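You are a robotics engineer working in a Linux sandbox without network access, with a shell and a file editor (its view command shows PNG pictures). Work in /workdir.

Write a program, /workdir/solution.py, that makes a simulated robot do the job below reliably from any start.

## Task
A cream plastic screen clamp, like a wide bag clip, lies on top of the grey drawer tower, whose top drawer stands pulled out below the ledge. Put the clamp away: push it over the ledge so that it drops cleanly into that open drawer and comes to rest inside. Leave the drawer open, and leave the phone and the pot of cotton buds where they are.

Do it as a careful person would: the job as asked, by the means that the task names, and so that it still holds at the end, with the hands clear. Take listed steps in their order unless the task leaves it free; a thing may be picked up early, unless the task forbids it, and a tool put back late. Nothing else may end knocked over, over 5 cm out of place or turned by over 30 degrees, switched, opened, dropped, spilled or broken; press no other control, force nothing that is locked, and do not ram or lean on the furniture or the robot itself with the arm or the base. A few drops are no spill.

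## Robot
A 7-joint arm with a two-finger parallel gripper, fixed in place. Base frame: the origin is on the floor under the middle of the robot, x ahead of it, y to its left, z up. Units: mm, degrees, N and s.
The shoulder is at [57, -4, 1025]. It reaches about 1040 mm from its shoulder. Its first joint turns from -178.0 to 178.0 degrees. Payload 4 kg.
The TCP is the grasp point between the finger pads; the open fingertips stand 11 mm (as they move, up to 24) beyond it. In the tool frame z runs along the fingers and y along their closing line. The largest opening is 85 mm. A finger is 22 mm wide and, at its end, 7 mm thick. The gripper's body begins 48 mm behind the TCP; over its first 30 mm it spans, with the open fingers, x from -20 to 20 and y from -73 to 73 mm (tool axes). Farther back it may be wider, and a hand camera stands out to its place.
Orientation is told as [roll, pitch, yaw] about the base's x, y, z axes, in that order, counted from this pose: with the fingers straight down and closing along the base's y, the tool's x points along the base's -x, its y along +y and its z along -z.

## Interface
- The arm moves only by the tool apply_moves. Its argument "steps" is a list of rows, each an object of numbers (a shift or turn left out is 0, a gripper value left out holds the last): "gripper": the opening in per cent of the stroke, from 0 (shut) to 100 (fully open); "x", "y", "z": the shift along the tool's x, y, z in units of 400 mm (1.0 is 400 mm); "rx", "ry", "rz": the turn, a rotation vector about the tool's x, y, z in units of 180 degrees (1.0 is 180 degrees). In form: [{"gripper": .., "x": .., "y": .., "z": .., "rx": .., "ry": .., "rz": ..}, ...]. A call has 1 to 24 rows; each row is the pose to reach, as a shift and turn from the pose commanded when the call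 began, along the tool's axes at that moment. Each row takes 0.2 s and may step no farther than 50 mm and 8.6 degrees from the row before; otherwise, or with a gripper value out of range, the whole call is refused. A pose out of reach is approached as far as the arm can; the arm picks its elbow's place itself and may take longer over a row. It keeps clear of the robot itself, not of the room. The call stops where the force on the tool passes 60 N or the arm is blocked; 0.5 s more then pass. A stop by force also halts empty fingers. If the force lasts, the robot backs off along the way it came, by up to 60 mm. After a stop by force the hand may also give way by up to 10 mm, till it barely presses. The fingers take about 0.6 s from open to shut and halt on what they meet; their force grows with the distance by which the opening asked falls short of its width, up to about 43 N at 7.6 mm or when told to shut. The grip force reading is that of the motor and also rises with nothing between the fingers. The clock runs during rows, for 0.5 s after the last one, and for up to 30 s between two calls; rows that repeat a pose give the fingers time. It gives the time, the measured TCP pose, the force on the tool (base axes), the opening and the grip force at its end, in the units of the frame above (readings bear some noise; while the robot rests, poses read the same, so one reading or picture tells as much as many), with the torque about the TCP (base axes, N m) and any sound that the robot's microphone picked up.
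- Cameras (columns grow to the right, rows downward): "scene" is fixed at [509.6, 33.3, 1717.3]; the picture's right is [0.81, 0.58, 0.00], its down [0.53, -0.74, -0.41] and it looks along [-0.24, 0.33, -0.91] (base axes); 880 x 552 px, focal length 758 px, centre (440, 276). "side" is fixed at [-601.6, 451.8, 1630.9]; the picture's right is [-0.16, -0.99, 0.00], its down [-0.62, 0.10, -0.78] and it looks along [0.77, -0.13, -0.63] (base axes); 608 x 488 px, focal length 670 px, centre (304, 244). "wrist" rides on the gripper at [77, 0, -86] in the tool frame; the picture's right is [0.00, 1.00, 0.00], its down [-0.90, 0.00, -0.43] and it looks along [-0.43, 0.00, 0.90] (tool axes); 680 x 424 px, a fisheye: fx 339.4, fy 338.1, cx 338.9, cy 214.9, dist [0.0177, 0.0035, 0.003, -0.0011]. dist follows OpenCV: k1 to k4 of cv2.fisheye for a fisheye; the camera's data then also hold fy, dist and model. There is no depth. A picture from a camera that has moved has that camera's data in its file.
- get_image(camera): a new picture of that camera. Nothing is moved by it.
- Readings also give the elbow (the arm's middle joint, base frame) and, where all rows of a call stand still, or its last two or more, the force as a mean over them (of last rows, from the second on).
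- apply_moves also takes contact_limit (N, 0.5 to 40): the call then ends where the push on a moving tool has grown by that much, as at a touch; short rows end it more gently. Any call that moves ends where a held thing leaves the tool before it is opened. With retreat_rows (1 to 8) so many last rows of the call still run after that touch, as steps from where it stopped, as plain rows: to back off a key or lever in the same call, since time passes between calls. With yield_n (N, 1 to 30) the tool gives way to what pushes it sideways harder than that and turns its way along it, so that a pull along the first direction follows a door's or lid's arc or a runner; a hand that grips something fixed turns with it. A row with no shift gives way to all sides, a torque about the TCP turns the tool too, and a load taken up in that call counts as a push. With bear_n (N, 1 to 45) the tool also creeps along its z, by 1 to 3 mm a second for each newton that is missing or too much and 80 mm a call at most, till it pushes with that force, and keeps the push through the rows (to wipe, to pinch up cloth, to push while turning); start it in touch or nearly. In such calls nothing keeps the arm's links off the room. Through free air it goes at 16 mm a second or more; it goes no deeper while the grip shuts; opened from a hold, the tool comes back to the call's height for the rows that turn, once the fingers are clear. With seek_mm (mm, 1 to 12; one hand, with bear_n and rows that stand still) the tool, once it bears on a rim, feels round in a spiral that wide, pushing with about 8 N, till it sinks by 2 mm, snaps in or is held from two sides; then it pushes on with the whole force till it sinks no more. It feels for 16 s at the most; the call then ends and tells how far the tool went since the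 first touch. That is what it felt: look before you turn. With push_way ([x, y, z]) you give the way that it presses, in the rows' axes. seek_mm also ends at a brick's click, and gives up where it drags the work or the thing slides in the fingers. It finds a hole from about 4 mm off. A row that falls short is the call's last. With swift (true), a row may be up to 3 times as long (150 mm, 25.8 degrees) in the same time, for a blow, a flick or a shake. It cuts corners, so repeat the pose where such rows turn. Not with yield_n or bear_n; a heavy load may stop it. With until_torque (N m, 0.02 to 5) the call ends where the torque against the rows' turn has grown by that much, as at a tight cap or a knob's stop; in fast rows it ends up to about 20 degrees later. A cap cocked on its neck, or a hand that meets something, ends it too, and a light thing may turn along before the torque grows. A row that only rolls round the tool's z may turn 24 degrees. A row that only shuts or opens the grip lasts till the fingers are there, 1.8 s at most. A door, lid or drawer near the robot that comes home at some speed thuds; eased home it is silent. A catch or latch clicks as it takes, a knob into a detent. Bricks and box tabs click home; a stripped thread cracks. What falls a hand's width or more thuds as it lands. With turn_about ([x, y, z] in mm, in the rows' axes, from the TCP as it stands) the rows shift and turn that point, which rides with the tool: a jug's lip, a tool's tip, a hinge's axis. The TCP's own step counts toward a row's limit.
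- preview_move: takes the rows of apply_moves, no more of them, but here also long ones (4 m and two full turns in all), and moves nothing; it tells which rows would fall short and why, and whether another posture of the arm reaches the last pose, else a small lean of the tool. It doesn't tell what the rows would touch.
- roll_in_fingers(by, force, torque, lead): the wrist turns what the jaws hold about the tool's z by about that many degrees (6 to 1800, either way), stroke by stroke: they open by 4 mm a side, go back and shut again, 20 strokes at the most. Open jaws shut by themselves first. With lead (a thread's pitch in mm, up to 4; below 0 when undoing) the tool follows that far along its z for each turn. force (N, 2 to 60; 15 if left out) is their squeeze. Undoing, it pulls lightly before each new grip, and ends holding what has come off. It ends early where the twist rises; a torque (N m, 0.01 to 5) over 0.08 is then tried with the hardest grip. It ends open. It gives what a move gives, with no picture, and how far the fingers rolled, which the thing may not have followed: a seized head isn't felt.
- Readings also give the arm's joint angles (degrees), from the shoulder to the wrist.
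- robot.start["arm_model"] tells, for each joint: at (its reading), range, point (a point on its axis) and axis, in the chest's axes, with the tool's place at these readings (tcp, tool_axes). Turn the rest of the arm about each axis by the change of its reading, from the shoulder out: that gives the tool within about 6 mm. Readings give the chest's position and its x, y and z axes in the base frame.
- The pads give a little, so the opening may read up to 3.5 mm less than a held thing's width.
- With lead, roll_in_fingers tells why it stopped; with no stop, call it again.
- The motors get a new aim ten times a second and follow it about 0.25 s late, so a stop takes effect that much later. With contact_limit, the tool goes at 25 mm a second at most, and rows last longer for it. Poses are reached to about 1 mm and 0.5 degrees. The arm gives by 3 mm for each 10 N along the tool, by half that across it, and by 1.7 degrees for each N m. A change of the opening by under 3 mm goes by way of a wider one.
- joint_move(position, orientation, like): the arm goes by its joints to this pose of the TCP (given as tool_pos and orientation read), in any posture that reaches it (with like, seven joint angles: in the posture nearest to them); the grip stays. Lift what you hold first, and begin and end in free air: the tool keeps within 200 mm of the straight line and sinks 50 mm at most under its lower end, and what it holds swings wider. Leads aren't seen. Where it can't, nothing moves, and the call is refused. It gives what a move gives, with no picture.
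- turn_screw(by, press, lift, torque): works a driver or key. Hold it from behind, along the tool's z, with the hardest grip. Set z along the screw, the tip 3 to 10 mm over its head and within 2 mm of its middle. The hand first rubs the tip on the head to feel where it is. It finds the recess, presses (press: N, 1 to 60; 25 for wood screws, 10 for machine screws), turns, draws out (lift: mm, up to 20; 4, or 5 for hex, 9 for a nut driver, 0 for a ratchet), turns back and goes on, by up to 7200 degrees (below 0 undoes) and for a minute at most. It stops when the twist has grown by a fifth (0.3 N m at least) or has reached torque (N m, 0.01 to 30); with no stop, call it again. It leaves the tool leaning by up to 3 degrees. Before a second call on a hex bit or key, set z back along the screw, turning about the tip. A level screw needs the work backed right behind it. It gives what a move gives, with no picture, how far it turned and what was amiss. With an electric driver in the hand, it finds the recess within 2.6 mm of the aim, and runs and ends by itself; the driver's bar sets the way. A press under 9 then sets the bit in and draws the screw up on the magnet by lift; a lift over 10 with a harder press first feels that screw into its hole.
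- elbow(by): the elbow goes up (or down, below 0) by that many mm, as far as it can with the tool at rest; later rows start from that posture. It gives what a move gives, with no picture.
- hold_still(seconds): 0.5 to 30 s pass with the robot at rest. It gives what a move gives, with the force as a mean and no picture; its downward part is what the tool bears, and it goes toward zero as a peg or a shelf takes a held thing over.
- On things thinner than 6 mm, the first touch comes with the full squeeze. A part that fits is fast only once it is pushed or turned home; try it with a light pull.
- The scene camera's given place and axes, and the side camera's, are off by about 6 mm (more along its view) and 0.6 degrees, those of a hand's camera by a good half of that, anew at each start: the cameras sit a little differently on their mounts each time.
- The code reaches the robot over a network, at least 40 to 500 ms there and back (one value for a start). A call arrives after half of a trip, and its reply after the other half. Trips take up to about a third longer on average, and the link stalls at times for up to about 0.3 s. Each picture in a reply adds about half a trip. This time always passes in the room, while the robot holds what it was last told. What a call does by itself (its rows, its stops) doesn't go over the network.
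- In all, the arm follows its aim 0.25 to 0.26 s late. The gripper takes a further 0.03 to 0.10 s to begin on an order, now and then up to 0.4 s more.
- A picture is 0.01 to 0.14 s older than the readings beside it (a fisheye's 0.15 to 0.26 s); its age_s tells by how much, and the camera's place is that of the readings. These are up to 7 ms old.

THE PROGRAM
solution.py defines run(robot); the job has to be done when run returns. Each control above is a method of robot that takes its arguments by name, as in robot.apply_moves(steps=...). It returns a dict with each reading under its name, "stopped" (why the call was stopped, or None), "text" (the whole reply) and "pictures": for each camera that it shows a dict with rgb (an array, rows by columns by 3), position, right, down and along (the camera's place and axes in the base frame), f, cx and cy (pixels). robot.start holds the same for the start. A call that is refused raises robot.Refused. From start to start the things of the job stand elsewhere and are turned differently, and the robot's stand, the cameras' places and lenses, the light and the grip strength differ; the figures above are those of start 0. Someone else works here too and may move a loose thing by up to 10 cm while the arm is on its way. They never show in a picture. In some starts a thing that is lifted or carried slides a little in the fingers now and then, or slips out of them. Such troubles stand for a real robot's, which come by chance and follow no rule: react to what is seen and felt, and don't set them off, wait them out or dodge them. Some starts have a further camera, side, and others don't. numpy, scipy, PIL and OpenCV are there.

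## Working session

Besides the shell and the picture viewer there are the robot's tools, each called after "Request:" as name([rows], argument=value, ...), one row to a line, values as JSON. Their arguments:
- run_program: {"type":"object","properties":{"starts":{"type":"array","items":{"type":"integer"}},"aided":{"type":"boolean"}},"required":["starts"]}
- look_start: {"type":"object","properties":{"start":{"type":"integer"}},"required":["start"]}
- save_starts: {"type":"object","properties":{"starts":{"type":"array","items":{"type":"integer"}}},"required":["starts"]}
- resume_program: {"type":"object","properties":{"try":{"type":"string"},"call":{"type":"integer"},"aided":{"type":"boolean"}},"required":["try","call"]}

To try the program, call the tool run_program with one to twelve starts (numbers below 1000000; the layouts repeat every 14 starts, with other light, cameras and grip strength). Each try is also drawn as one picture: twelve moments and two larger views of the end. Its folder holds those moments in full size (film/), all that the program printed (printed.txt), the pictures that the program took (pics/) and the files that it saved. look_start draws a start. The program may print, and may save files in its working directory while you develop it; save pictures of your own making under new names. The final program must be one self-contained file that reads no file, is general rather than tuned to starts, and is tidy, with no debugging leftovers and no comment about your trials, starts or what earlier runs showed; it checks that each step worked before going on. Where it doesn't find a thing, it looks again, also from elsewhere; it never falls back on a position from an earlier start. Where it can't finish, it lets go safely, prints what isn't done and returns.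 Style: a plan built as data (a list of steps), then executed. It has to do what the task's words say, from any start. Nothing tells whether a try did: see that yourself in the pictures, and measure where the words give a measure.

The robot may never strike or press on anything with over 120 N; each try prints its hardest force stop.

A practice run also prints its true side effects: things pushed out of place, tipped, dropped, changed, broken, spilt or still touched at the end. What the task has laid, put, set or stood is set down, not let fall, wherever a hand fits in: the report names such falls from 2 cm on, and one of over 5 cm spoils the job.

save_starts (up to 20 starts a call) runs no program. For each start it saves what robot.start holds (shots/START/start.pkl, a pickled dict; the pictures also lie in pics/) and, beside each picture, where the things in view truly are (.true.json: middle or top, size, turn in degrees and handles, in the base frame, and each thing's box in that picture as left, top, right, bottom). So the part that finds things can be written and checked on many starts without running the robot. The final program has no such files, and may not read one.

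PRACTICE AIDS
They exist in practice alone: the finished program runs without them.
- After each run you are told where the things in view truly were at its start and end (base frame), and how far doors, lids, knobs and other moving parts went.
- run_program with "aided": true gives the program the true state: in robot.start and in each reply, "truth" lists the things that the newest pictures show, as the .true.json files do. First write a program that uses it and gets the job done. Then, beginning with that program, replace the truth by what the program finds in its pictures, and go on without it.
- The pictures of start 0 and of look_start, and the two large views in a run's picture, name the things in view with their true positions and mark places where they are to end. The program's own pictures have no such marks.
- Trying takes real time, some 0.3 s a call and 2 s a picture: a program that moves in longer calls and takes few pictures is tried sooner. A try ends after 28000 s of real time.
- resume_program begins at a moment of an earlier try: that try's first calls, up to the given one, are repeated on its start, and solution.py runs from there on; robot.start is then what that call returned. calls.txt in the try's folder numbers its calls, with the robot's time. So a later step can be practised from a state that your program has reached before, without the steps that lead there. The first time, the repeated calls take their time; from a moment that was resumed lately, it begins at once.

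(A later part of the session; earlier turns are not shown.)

View /tmp/m0.png

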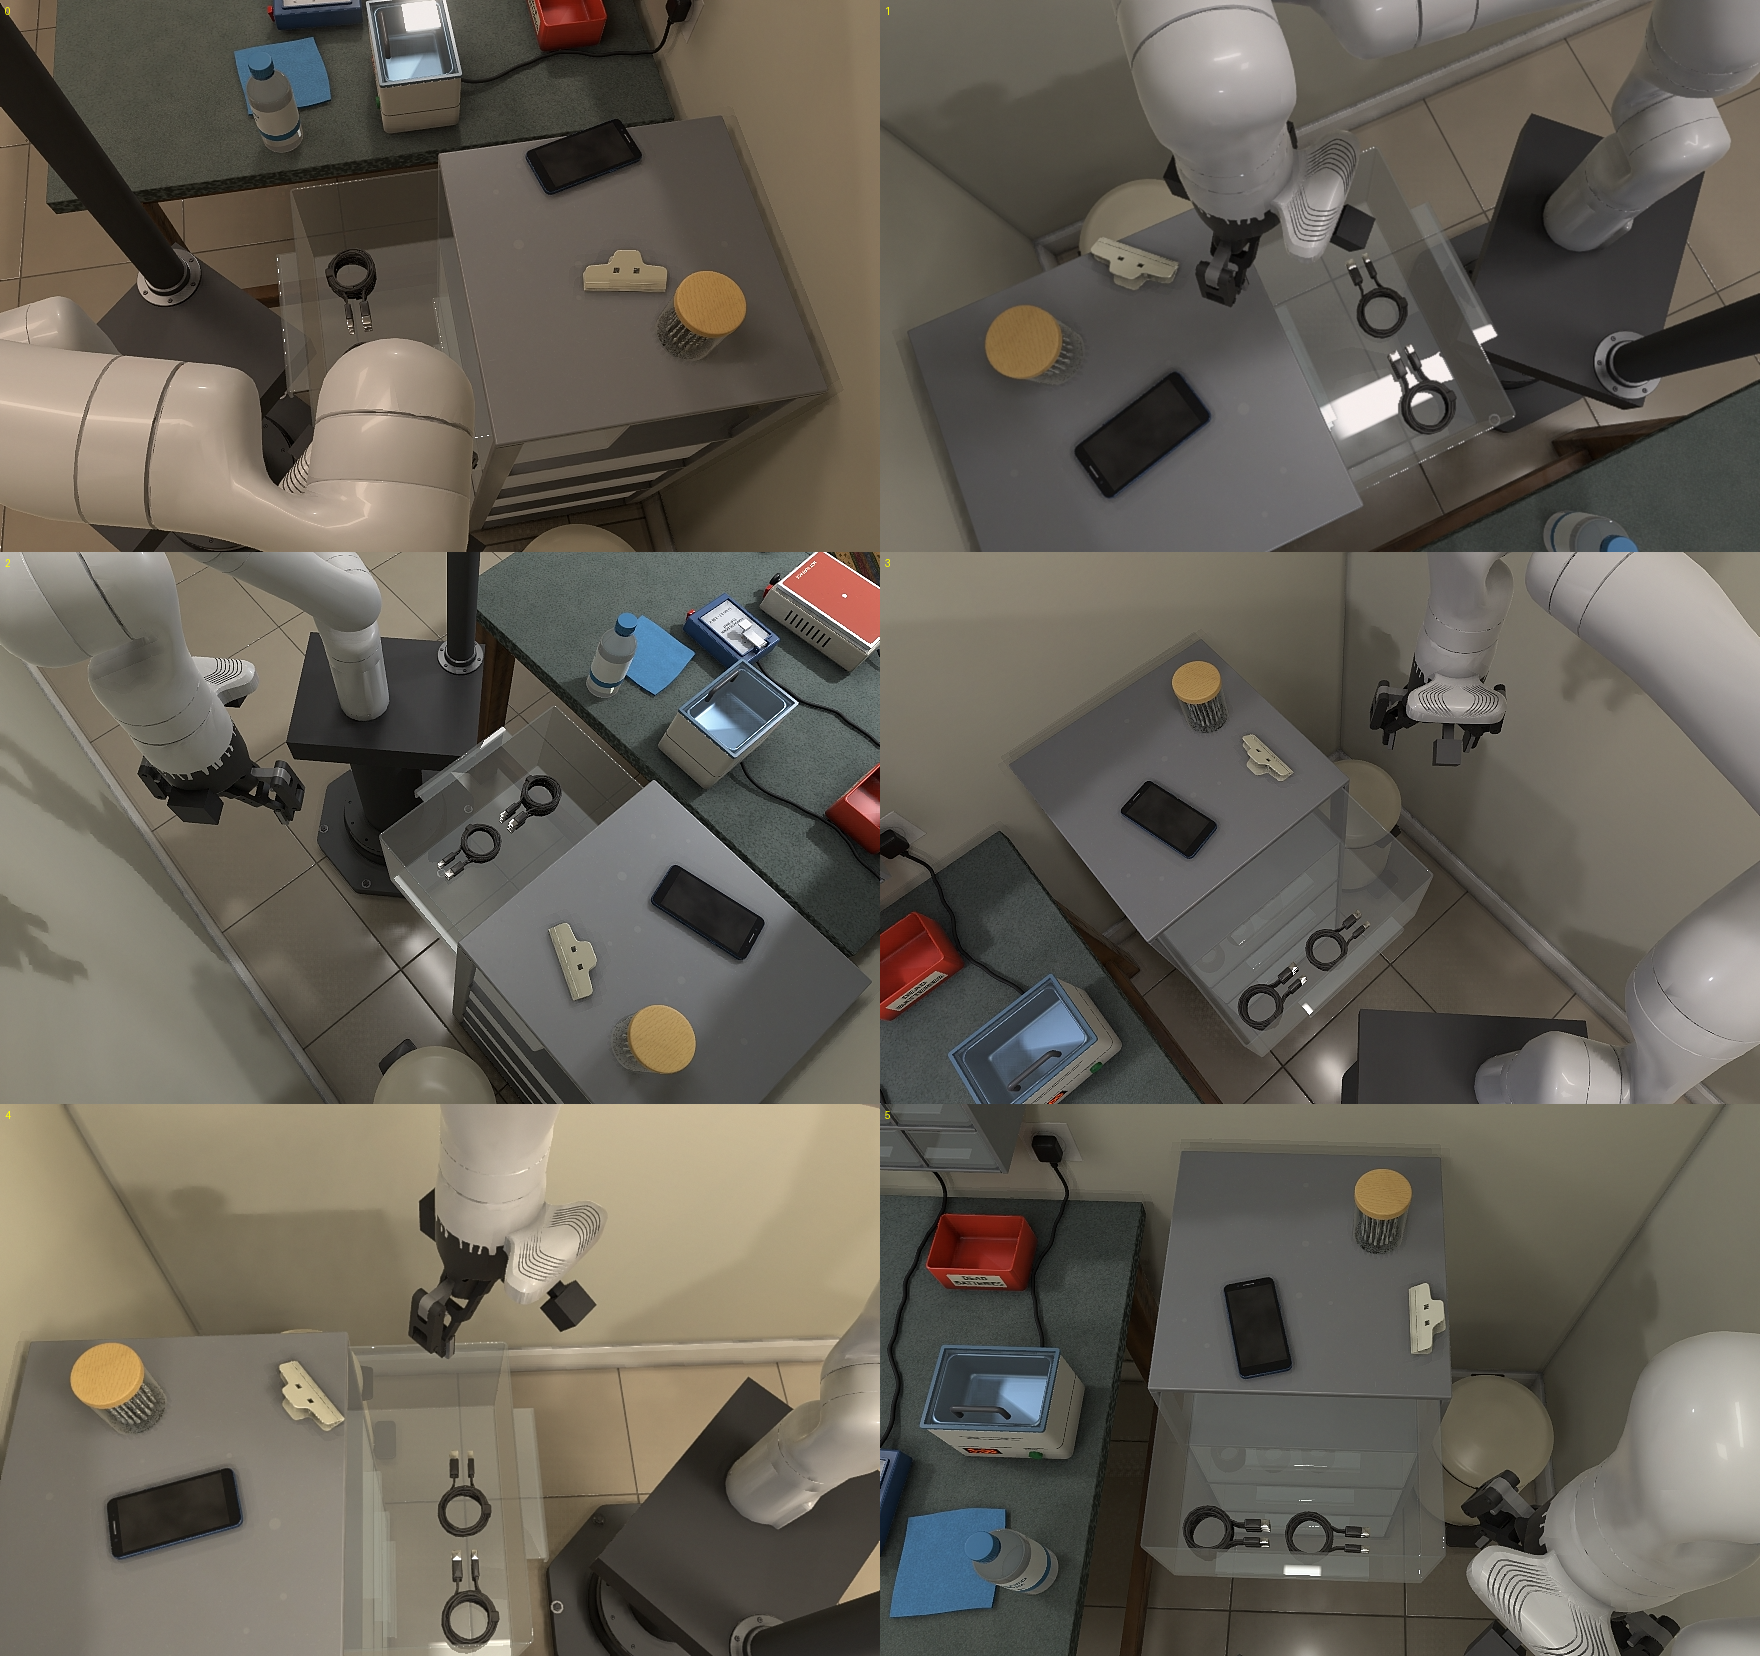

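View /tmp/m1.png

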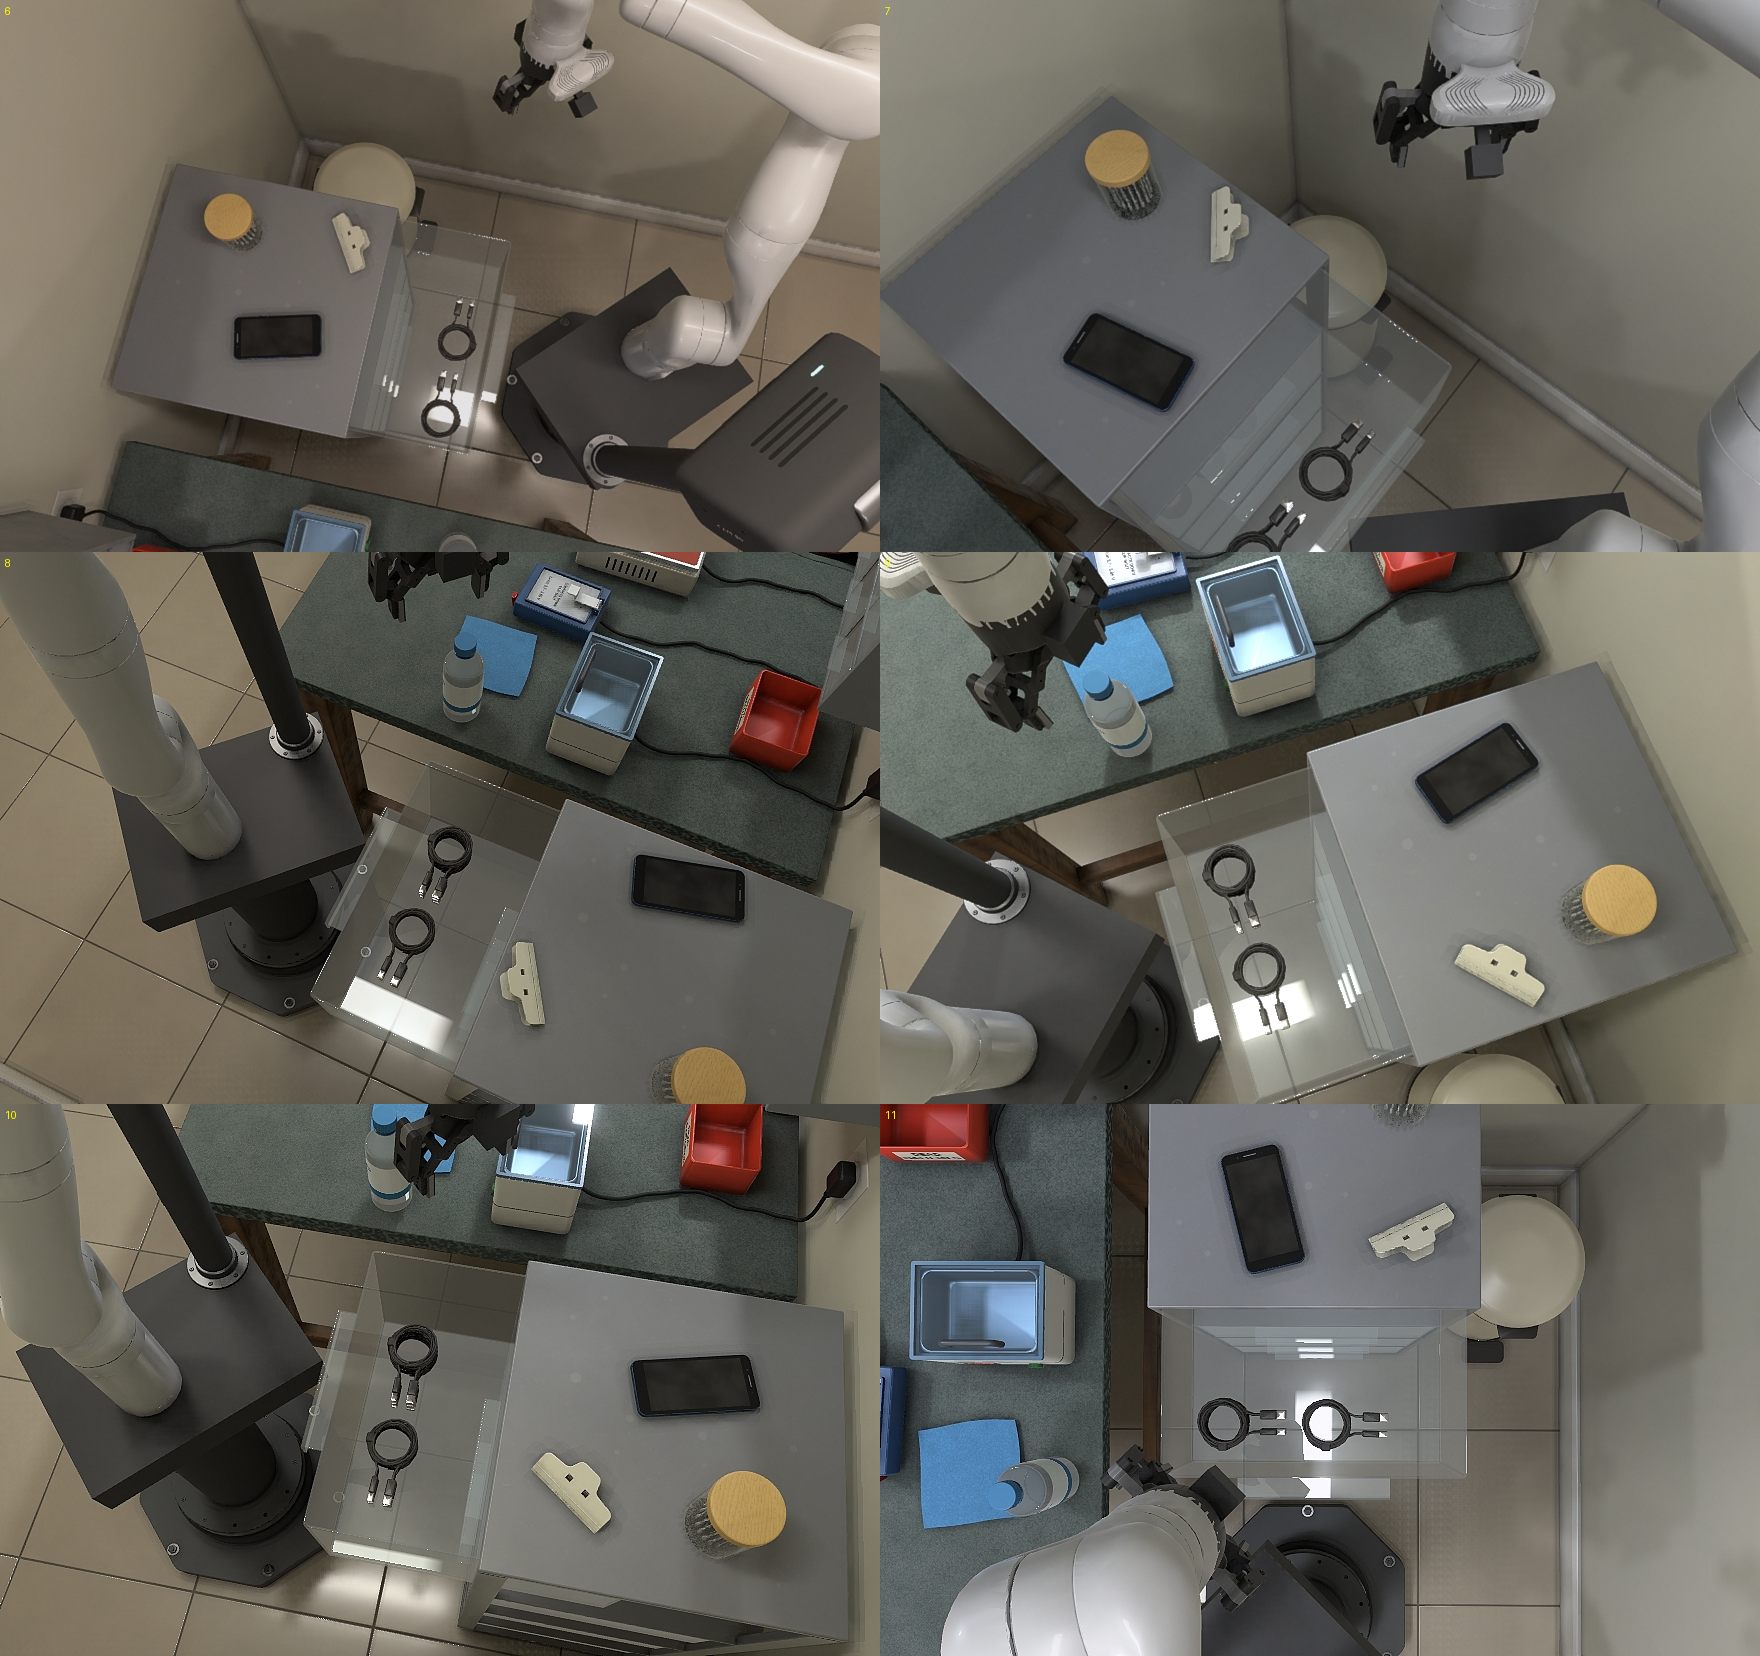

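View /tmp/m2.png

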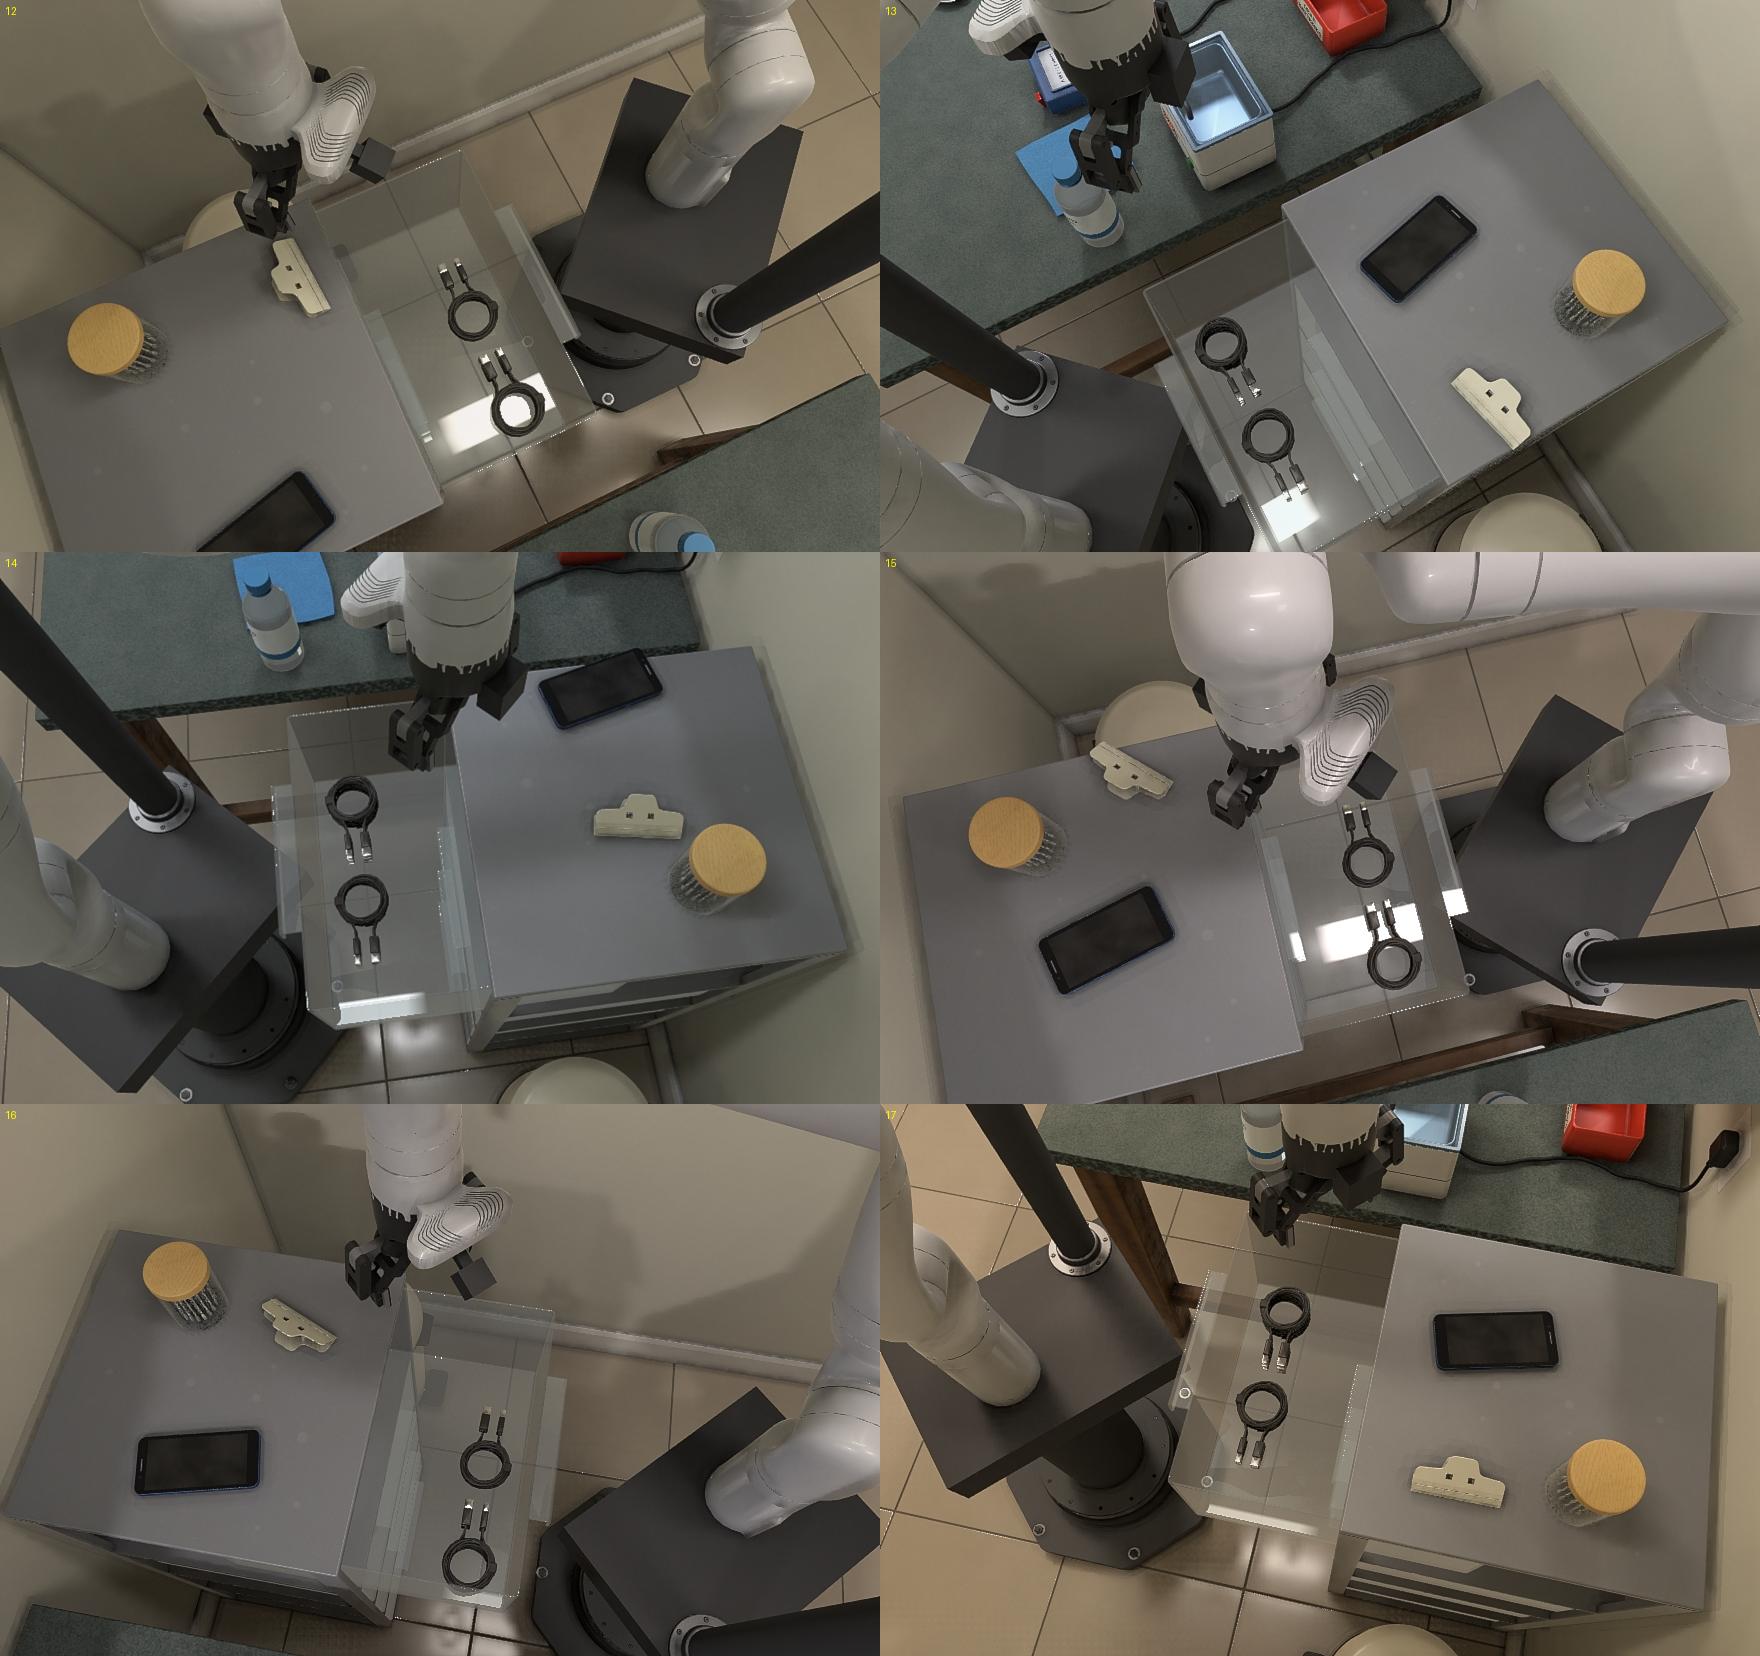

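```bash
mkdir -p /workdir/dev; cd /workdir; cat > solution.py <<'EOF'
import numpy as np, pickle
from scipy.spatial.transform import Rotation as Rot
R0=np.diag([-1.,1,-1])
def run(robot):
    st={'r':robot.start}; log=[]
    def pose():
        r=st['r']; return np.array(r['tool_pos']), Rot.from_euler('xyz',r['orientation'],degrees=True).as_matrix()@R0
    def move(p,R,g=None,step=40,**kw):
        p0,Ra=pose()
        d=Ra.T@(np.array(p)-p0); w=Rot.from_matrix(Ra.T@R).as_rotvec(degrees=True)
        n=int(max(1,np.ceil(np.linalg.norm(d)/step),np.ceil(np.linalg.norm(w)/7)))
        m=min(n,24)
        rows=[]
        for i in range(1,m+1):
            row=dict(zip(('x','y','z','rx','ry','rz'),map(float,np.r_[d*i/n/400,w*i/n/180])))
            if g is not None: row['gripper']=g
            rows.append(row)
        st['r']=robot.apply_moves(steps=rows,**kw)
        print({k:v for k,v in st['r'].items() if k not in('pictures','truth','text')}, list(st['r'].get('pictures',{})))
        if n>24 and not st['r']['stopped']: move(p,R,g,step,**kw)
    def snap(tag,cams=('wrist',)):
        for c in cams:
            r=robot.get_image(camera=c)
            log.append(dict(tag=tag,cam=c,pic=r['pictures'][c],truth=r.get('truth'),r={k:v for k,v in r.items() if k not in('pictures','truth')}))
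    def ori(yaw,tilt=0):
        return Rot.from_euler('z',yaw,degrees=True).as_matrix()@R0@Rot.from_euler('y',tilt,degrees=True).as_matrix()
    T=robot.start['truth']; print(T)
    if isinstance(T,dict): T=T['things']
    T={t['name']:t for t in T}
    c=np.array(T['screen clamp']['centre']); D=np.array(T['top drawer tower drawer inside']['top']); D[2]=880
    U=np.array([1,-1,0])/2**.5; V=np.array([1,1,0])/2**.5; Z=np.array([0,0,1.])
    def P(u,v,z): return D+u*U+v*V+z*Z
    move(P(0,130,270),ori(-45,25),100); snap('surveyA',('wrist','scene'))
    print(log[0]['r'])
    move(P(0,0,270),ori(-45,25),100); snap('surveyB')
    move(P(-60,130,270),ori(-45,0),0); robot.hold_still(seconds=0.5); snap('surveyC')
    move(c+Z*100+U*50,ori(-45,0),0); snap('close')
    move(c+Z*100+U*0,ori(-45,0),0); snap('close2')
    move(P(0,60,100),ori(-45,0),0)
    move(P(0,60,40),ori(-45,0),0)
    move(P(0,60,10),ori(-45,0),0,step=2,contact_limit=3)
    print(st['r']['text'])
    move(P(0,60,28),ori(-45,0),0)
    snap('low',('wrist','scene','side'))
    move(P(0,60,150),ori(-45,0),0)
    move(P(0,-100,150),ori(-45,25),100); snap('drawer')
    pickle.dump(log,open('log.pkl','wb'))
EOF
```

```text
(no output)
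```

Request:
run_program(starts=[3], aided=true)

```text
start 3: the program ran to its end; ended at 29 s after 22 calls; force stops 0; side effects: none; picture: runs/002_start3/film.png
truly, at the start (base frame, mm): screen clamp middle [517.0, 388.0, 887.0], turned 46.0 degrees; top drawer tower drawer inside top [350.0, 378.0, 665.0], turned -45.0 degrees; clamp jaw middle [521.0, 384.0, 894.0], turned to -19.0 degrees (shut 0.0, open 20.0); cotton bud pot middle [601.0, 488.0, 927.0], turned -45.0 degrees; phone middle [408.0, 521.0, 884.0], turned -31.0 degrees; top drawer tower drawer middle [346.0, 375.0, 729.0], slid to 200.0 (shut 0.0, open 304.0); coiled cable middle [280.0, 259.0, 686.0], turned -46.0 degrees
truly, at the end (base frame, mm): screen clamp middle [517.0, 388.0, 887.0], turned 46.0 degrees; top drawer tower drawer inside top [350.0, 378.0, 665.0], turned -45.0 degrees; clamp jaw middle [521.0, 384.0, 894.0], turned to -19.0 degrees (shut 0.0, open 20.0); phone middle [408.0, 521.0, 884.0], turned -31.0 degrees; top drawer tower drawer middle [346.0, 375.0, 729.0], slid to 200.0 (shut 0.0, open 304.0); coiled cable middle [280.0, 259.0, 686.0], turned -46.0 degrees; coiled cable middle [178.0, 363.0, 700.0], turned -44.0 degrees; coiled cable middle [280.0, 259.0, 672.0], turned -46.0 degrees; coiled cable middle [178.0, 363.0, 686.0], turned -44.0 degrees; bottle cap middle [-36.0, 474.0, 923.0], turned -45.0 degrees; coiled cable middle [178.0, 363.0, 672.0], turned -44.0 degrees; cotton bud pot middle [601.0, 488.0, 927.0], turned -45.0 degrees; water bottle middle [-36.0, 474.0, 844.0], turned -45.0 degrees; start key middle [57.0, 593.0, 787.0], slid to -0.0 (shut 0.0, open 2.0); bath lid middle [72.0, 659.0, 877.0], turned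 to -0.0 degrees (shut 0.0, open 100.0)
truly, parts that move: clamp jaw turns from 0 (shut) to 20 (open) degrees: -19 at the start, -19 to -19 on the way, -19 at the end; top drawer tower drawer slides from 0 (shut) to 304 (open) mm: 200 at the start, 200 to 200 on the way, 200 at the end; second right spares cabinet drawer slides from 0 (shut) to 125 (open) mm: 0 at the start, 0 to 0 on the way, 0 at the end; third right spares cabinet drawer slides from 0 (shut) to 125 (open) mm: 0 at the start, 0 to 0 on the way, 0 at the end; power key slides from 0 (shut) to 1 (open) mm: -0 at the start, -0 to -0 on the way, -0 at the end; bath lid turns from 0 (shut) to 100 (open) degrees: -0 at the start, -0 to -0 on the way, -0 at the end; start key slides from 0 (shut) to 2 (open) mm: -0 at the start, -0 to -0 on the way, -0 at the end; second drawer tower drawer slides from 0 (shut) to 304 (open) mm: 0 at the start, 0 to 0 on the way, 0 at the end
tact_force': [0.3, -0.4, 0.5], 'ft_torque': [-0.05, -0.04, 0.03], 'width': 0.0, 'grasp_force': 27.4, 'joint angles': [38.0, 40.0, -23.9, 79.3, 16.5, 64.2, 70.9], 'elbow': [272.7, 161.9, 1349.2], "joints allow a turn about the tool's z of": [300.0, -130.0], 'chest position': [-0.2, -0.0, 1024.8], 'chest axes': [[1.0, 0.0, 0.0], [0.0, 1.0, 0.0], [0.0, 0.0, 1.0]], 'stopped in row 11': "the force on the tool changed by as much as was asked; the commanded pose now lies on the row's line, as far along as the tool got"} []
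t: 21.5
tool_pos: [391.5, 419.6, 904.0]
orientation: [-0.1, 0.2, -45.0]
contact_force: [0.3, -0.4, 0.5]
ft_torque: [-0.05, -0.04, 0.03]
width: 0.0
grasp_force: 27.4
joint angles: [38.0, 40.0, -23.9, 79.3, 16.5, 64.2, 70.9]
elbow: [272.7, 161.9, 1349.2]
joints allow a turn about the tool's z of: [300.0, -130.0]
chest position: [-0.2, -0.0, 1024.8]
chest axes: [[1.0, 0.0, 0.0], [0.0, 1.0, 0.0], [0.0, 0.0, 1.0]]
stopped in row 11: the force on the tool changed by as much as was asked; the commanded pose now lies on the row's line, as far along as the tool got
{'stopped': None, 't': 22.6, 'tool_pos': [392.6, 419.7, 907.2], 'orientation': [0.0, -0.5, -45.0], 'contact_force': [0.6, 0.5, 0.4], 'ft_torque': [-0.02, 0.0, 0.02], 'width': 0.0, 'grasp_force': 27.3, 'joint angles': [38.5, 39.8, -23.6, 78.9, 17.0, 64.8, 70.5], 'elbow': [271.3, 161.7, 1347.5], "joints allow a turn about the tool's z of": [300.0, -130.0], 'chest position': [-0.2, -0.0, 1024.8], 'chest axes': [[1.0, 0.0, 0.0], [0.0, 1.0, 0.0], [0.0, 0.0, 1.0]]} []
{'stopped': None, 't': 26.1, 'tool_pos': [392.1, 421.3, 1028.6], 'orientation': [0.1, 0.3, -45.0], 'contact_force': [0.0, -0.5, -0.2], 'ft_torque': [-0.01, 0.02, -0.01], 'width': 0.0, 'grasp_force': 27.3, 'joint angles': [38.3, 34.6, -25.6, 64.9, 14.0, 83.2, 73.5], 'elbow': [248.8, 141.8, 1375.0], "joints allow a turn about the tool's z of": [280.0, -120.0], 'chest position': [-0.2, -0.0, 1024.8], 'chest axes': [[1.0, 0.0, 0.0], [0.0, 1.0, 0.0], [0.0, 0.0, 1.0]]} []
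{'stopped': None, 't': 28.0, 'tool_pos': [278.1, 304.4, 1031.7], 'orientation': [0.0, 24.9, -45.1], 'contact_force': [-0.7, 0.2, -0.2], 'ft_torque': [0.05, 0.04, 0.01], 'width': 85.1, 'grasp_force': 0.0, 'joint angles': [5.3, 15.3, -36.5, 100.4, -16.8, 69.8, 100.2], 'elbow': [166.7, 2.9, 1431.1], "joints allow a turn about the tool's z of": [290.0, -160.0], 'chest position': [-0.1, -0.0, 1024.8], 'chest axes': [[1.0, 0.0, -0.0001], [0.0, 1.0, 0.0], [0.0001, 0.0, 1.0]]} []
```

```bash
cd /workdir; ls -R runs/002_start3 | head -60; cut -c1-330 runs/002_start3/printed.txt | head -30; cat runs/002_start3/calls.txt | cut -c1-200
```

```text
runs/002_start3:
calls.txt
film
film.png
log.pkl
pics
printed.txt
solution.py

runs/002_start3/film:
00_0s.png
01_4s.png
02_4s.png
03_10s.png
04_10s.png
05_15s.png
06_15s.png
07_22s.png
08_22s.png
09_24s.png
10_24s.png
11_29s.png

runs/002_start3/pics:
000_scene.json
000_scene.png
000_side.json
000_side.png
000_wrist.json
000_wrist.png
002_wrist.json
002_wrist.png
003_scene.json
003_scene.png
005_wrist.json
005_wrist.png
009_wrist.json
009_wrist.png
011_wrist.json
011_wrist.png
013_wrist.json
013_wrist.png
020_wrist.json
020_wrist.png
021_scene.json
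021_scene.png
022_side.json
022_side.png
025_wrist.json
025_wrist.png
[{'name': 'screen clamp', 'centre': [517.0, 388.0, 887.0], 'size': [98.0, 47.0, 14.0], 'yaw': 46.0, 'tilt': 0, 'foot_top_z': [880.0, 893.0]}, {'name': 'top drawer tower drawer inside', 'top': [350.0, 378.0, 665.0], 'size': [356.0, 375.0], 'yaw': -45.0}, {'name': 'clamp jaw', 'centre': [521.0, 384.0, 894.0], 'moves': 'turns', 'ax
{'stopped': None, 't': 2.8, 'tool_pos': [444.9, 469.5, 1152.6], 'orientation': [0.3, 24.9, -45.0], 'contact_force': [0.0, -0.8, 0.4], 'ft_torque': [0.01, 0.0, -0.05], 'width': 85.0, 'grasp_force': 0.1, 'joint angles': [35.2, 52.9, -36.3, 10.7, 4.5, 116.3, 79.6], 'elbow': [335.6, 187.8, 1280.9], "joints allow a turn about the too
{'stopped': None, 'text': 'taken', 'taken': ''}
{'stopped': None, 't': 5.9, 'tool_pos': [348.0, 379.7, 1150.0], 'orientation': [0.0, 25.2, -45.1], 'contact_force': [-0.2, -0.3, -0.4], 'ft_torque': [0.0, -0.01, 0.0], 'width': 85.0, 'grasp_force': 0.1, 'joint angles': [13.3, 28.2, -43.8, 63.0, -5.9, 92.2, 81.7], 'elbow': [252.9, 39.2, 1398.0], "joints allow a turn about the too
{'stopped': None, 't': 8.6, 'tool_pos': [390.1, 487.5, 1149.1], 'orientation': [-0.3, 4.0, -44.9], 'contact_force': [0.2, -0.2, 0.0], 'ft_torque': [-0.03, -0.03, -0.04], 'width': 0.0, 'grasp_force': 26.9, 'joint angles': [50.5, 48.6, -26.2, 14.1, 17.7, 117.9, 75.4], 'elbow': [264.0, 237.8, 1303.4], 'out of reach, approached as f
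{'stopped': None, 't': 12.9, 'tool_pos': [554.9, 355.9, 985.3], 'orientation': [0.3, 0.2, -45.1], 'contact_force': [-0.3, 0.1, 0.1], 'ft_torque': [0.01, -0.04, -0.01], 'width': 0.0, 'grasp_force': 27.1, 'joint angles': [26.7, 46.5, -22.8, 50.2, 16.2, 85.6, 90.8], 'elbow': [334.6, 132.0, 1314.2], "joints allow a turn about the to
{'stopped': None, 't': 14.8, 'tool_pos': [517.2, 387.0, 987.4], 'orientation': [0.1, -0.5, -44.7], 'contact_force': [0.2, 0.1, -0.5], 'ft_torque': [0.04, 0.0, -0.02], 'width': 0.0, 'grasp_force': 27.0, 'joint angles': [31.1, 44.9, -22.8, 53.1, 16.5, 84.6, 86.0], 'elbow': [318.2, 148.7, 1323.8], "joints allow a turn about the too
{'stopped': None, 't': 17.1, 'tool_pos': [391.3, 423.3, 980.8], 'orientation': [0.0, 0.1, -45.0], 'contact_force': [-0.4, 0.7, 0.4], 'ft_torque': [-0.01, 0.01, 0.01], 'width': 0.0, 'grasp_force': 27.0, 'joint angles': [38.5, 36.3, -24.7, 71.0, 14.7, 75.8, 72.4], 'elbow': [254.6, 151.8, 1363.7], "joints allow a turn about the too
{'stopped': None, 't': 18.4, 'tool_pos': [393.9, 417.5, 919.8], 'orientation': [-0.1, 0.2, -45.1], 'contact_force': [0.1, -1.3, 0.2], 'ft_torque': [-0.03, -0.05, -0.02], 'width': 0.0, 'grasp_force': 27.0, 'joint angles': [37.6, 39.0, -24.1, 78.0, 16.0, 66.4, 71.6], 'elbow': [270.4, 157.0, 1356.4], "joints allow a turn about the 
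{'stopped': "stopped in row 11: the force on the tool changed by as much as was asked; the commanded pose now lies on the row's line, as far along as the tool got", 't': 21.5, 'tool_pos': [391.5, 419.6, 904.0], 'orientation': [-0.1, 0.2, -45.0], 'contact_force': [0.3, -0.4, 0.5], 'ft_torque': [-0.05, -0.04, 0.03], 'width': 0.0, 
t: 21.5
tool_pos: [391.5, 419.6, 904.0]
orientation: [-0.1, 0.2, -45.0]
contact_force: [0.3, -0.4, 0.5]
ft_torque: [-0.05, -0.04, 0.03]
width: 0.0
grasp_force: 27.4
joint angles: [38.0, 40.0, -23.9, 79.3, 16.5, 64.2, 70.9]
elbow: [272.7, 161.9, 1349.2]
joints allow a turn about the tool's z of: [300.0, -130.0]
chest position: [-0.2, -0.0, 1024.8]
chest axes: [[1.0, 0.0, 0.0], [0.0, 1.0, 0.0], [0.0, 0.0, 1.0]]
stopped in row 11: the force on the tool changed by as much as was asked; the commanded pose now lies on the row's line, as far along as the tool got
{'stopped': None, 't': 22.6, 'tool_pos': [392.6, 419.7, 907.2], 'orientation': [0.0, -0.5, -45.0], 'contact_force': [0.6, 0.5, 0.4], 'ft_torque': [-0.02, 0.0, 0.02], 'width': 0.0, 'grasp_force': 27.3, 'joint angles': [38.5, 39.8, -23.6, 78.9, 17.0, 64.8, 70.5], 'elbow': [271.3, 161.7, 1347.5], "joints allow a turn about the tool
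{'stopped': None, 't': 26.1, 'tool_pos': [392.1, 421.3, 1028.6], 'orientation': [0.1, 0.3, -45.0], 'contact_force': [0.0, -0.5, -0.2], 'ft_torque': [-0.01, 0.02, -0.01], 'width': 0.0, 'grasp_force': 27.3, 'joint angles': [38.3, 34.6, -25.6, 64.9, 14.0, 83.2, 73.5], 'elbow': [248.8, 141.8, 1375.0], "joints allow a turn about the 
{'stopped': None, 't': 28.0, 'tool_pos': [278.1, 304.4, 1031.7], 'orientation': [0.0, 24.9, -45.1], 'contact_force': [-0.7, 0.2, -0.2], 'ft_torque': [0.05, 0.04, 0.01], 'width': 85.1, 'grasp_force': 0.0, 'joint angles': [5.3, 15.3, -36.5, 100.4, -16.8, 69.8, 100.2], 'elbow': [166.7, 2.9, 1431.1], "joints allow a turn about the t
1 2.8 s apply_moves
2 3.1 s get_image
3 3.7 s get_image
4 5.9 s apply_moves
5 6.3 s get_image
6 8.6 s apply_moves
7 10.0 s hold_still
8 10.4 s get_image
9 12.9 s apply_moves
10 13.3 s get_image
11 14.8 s apply_moves
12 15.2 s get_image
13 17.1 s apply_moves
14 18.4 s apply_moves
15 21.5 s apply_moves
16 22.6 s apply_moves
17 23.0 s get_image
18 23.6 s get_image
19 24.2 s get_image
20 26.1 s apply_moves
21 28.0 s apply_moves
22 28.3 s get_image
```

View /workdir/runs/002_start3/film.png

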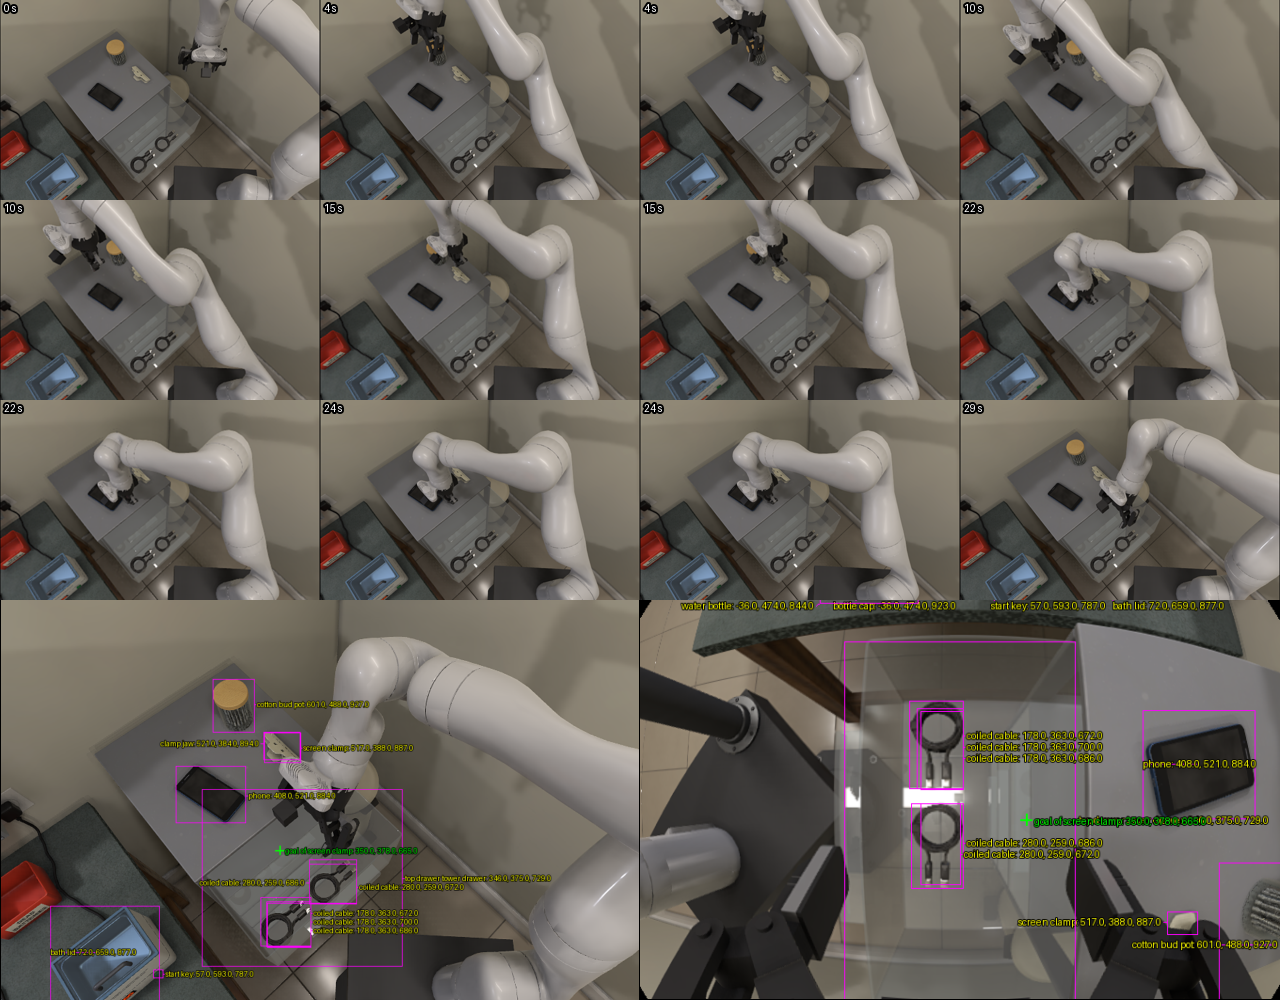

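```bash
cd /workdir; python3 -c "
from PIL import Image
fs=['002','005','009','011','013','020']
W=Image.new('RGB',(680*2,424*3))
for i,f in enumerate(fs): W.paste(Image.open(f'runs/002_start3/pics/{f}_wrist.png'),((i%2)*680,(i//2)*424))
W.save('/tmp/a.png')
a=Image.open('runs/002_start3/pics/022_side.png'); b=Image.open('runs/002_start3/pics/021_scene.png')
W=Image.new('RGB',(608+880,552)); W.paste(a,(0,0)); W.paste(b,(608,0)); W.save('/tmp/b.png')
"; grep -o "'out of reach.*" runs/002_start3/printed.txt | cut -c1-400
```

```text
'out of reach, approached as far as the arm can': 'row 4 (row 4: joint 6 at its end (1 is at the shoulder); short by 22.0 mm and 4.0 degrees)', "joints allow a turn about the tool's z of": [250.0, -100.0], 'chest position': [-0.2, -0.0, 1024.8], 'chest axes': [[1.0, 0.0001, 0.0], [-0.0001, 1.0, 0.0], [0.0, 0.0, 1.0]]} []
```

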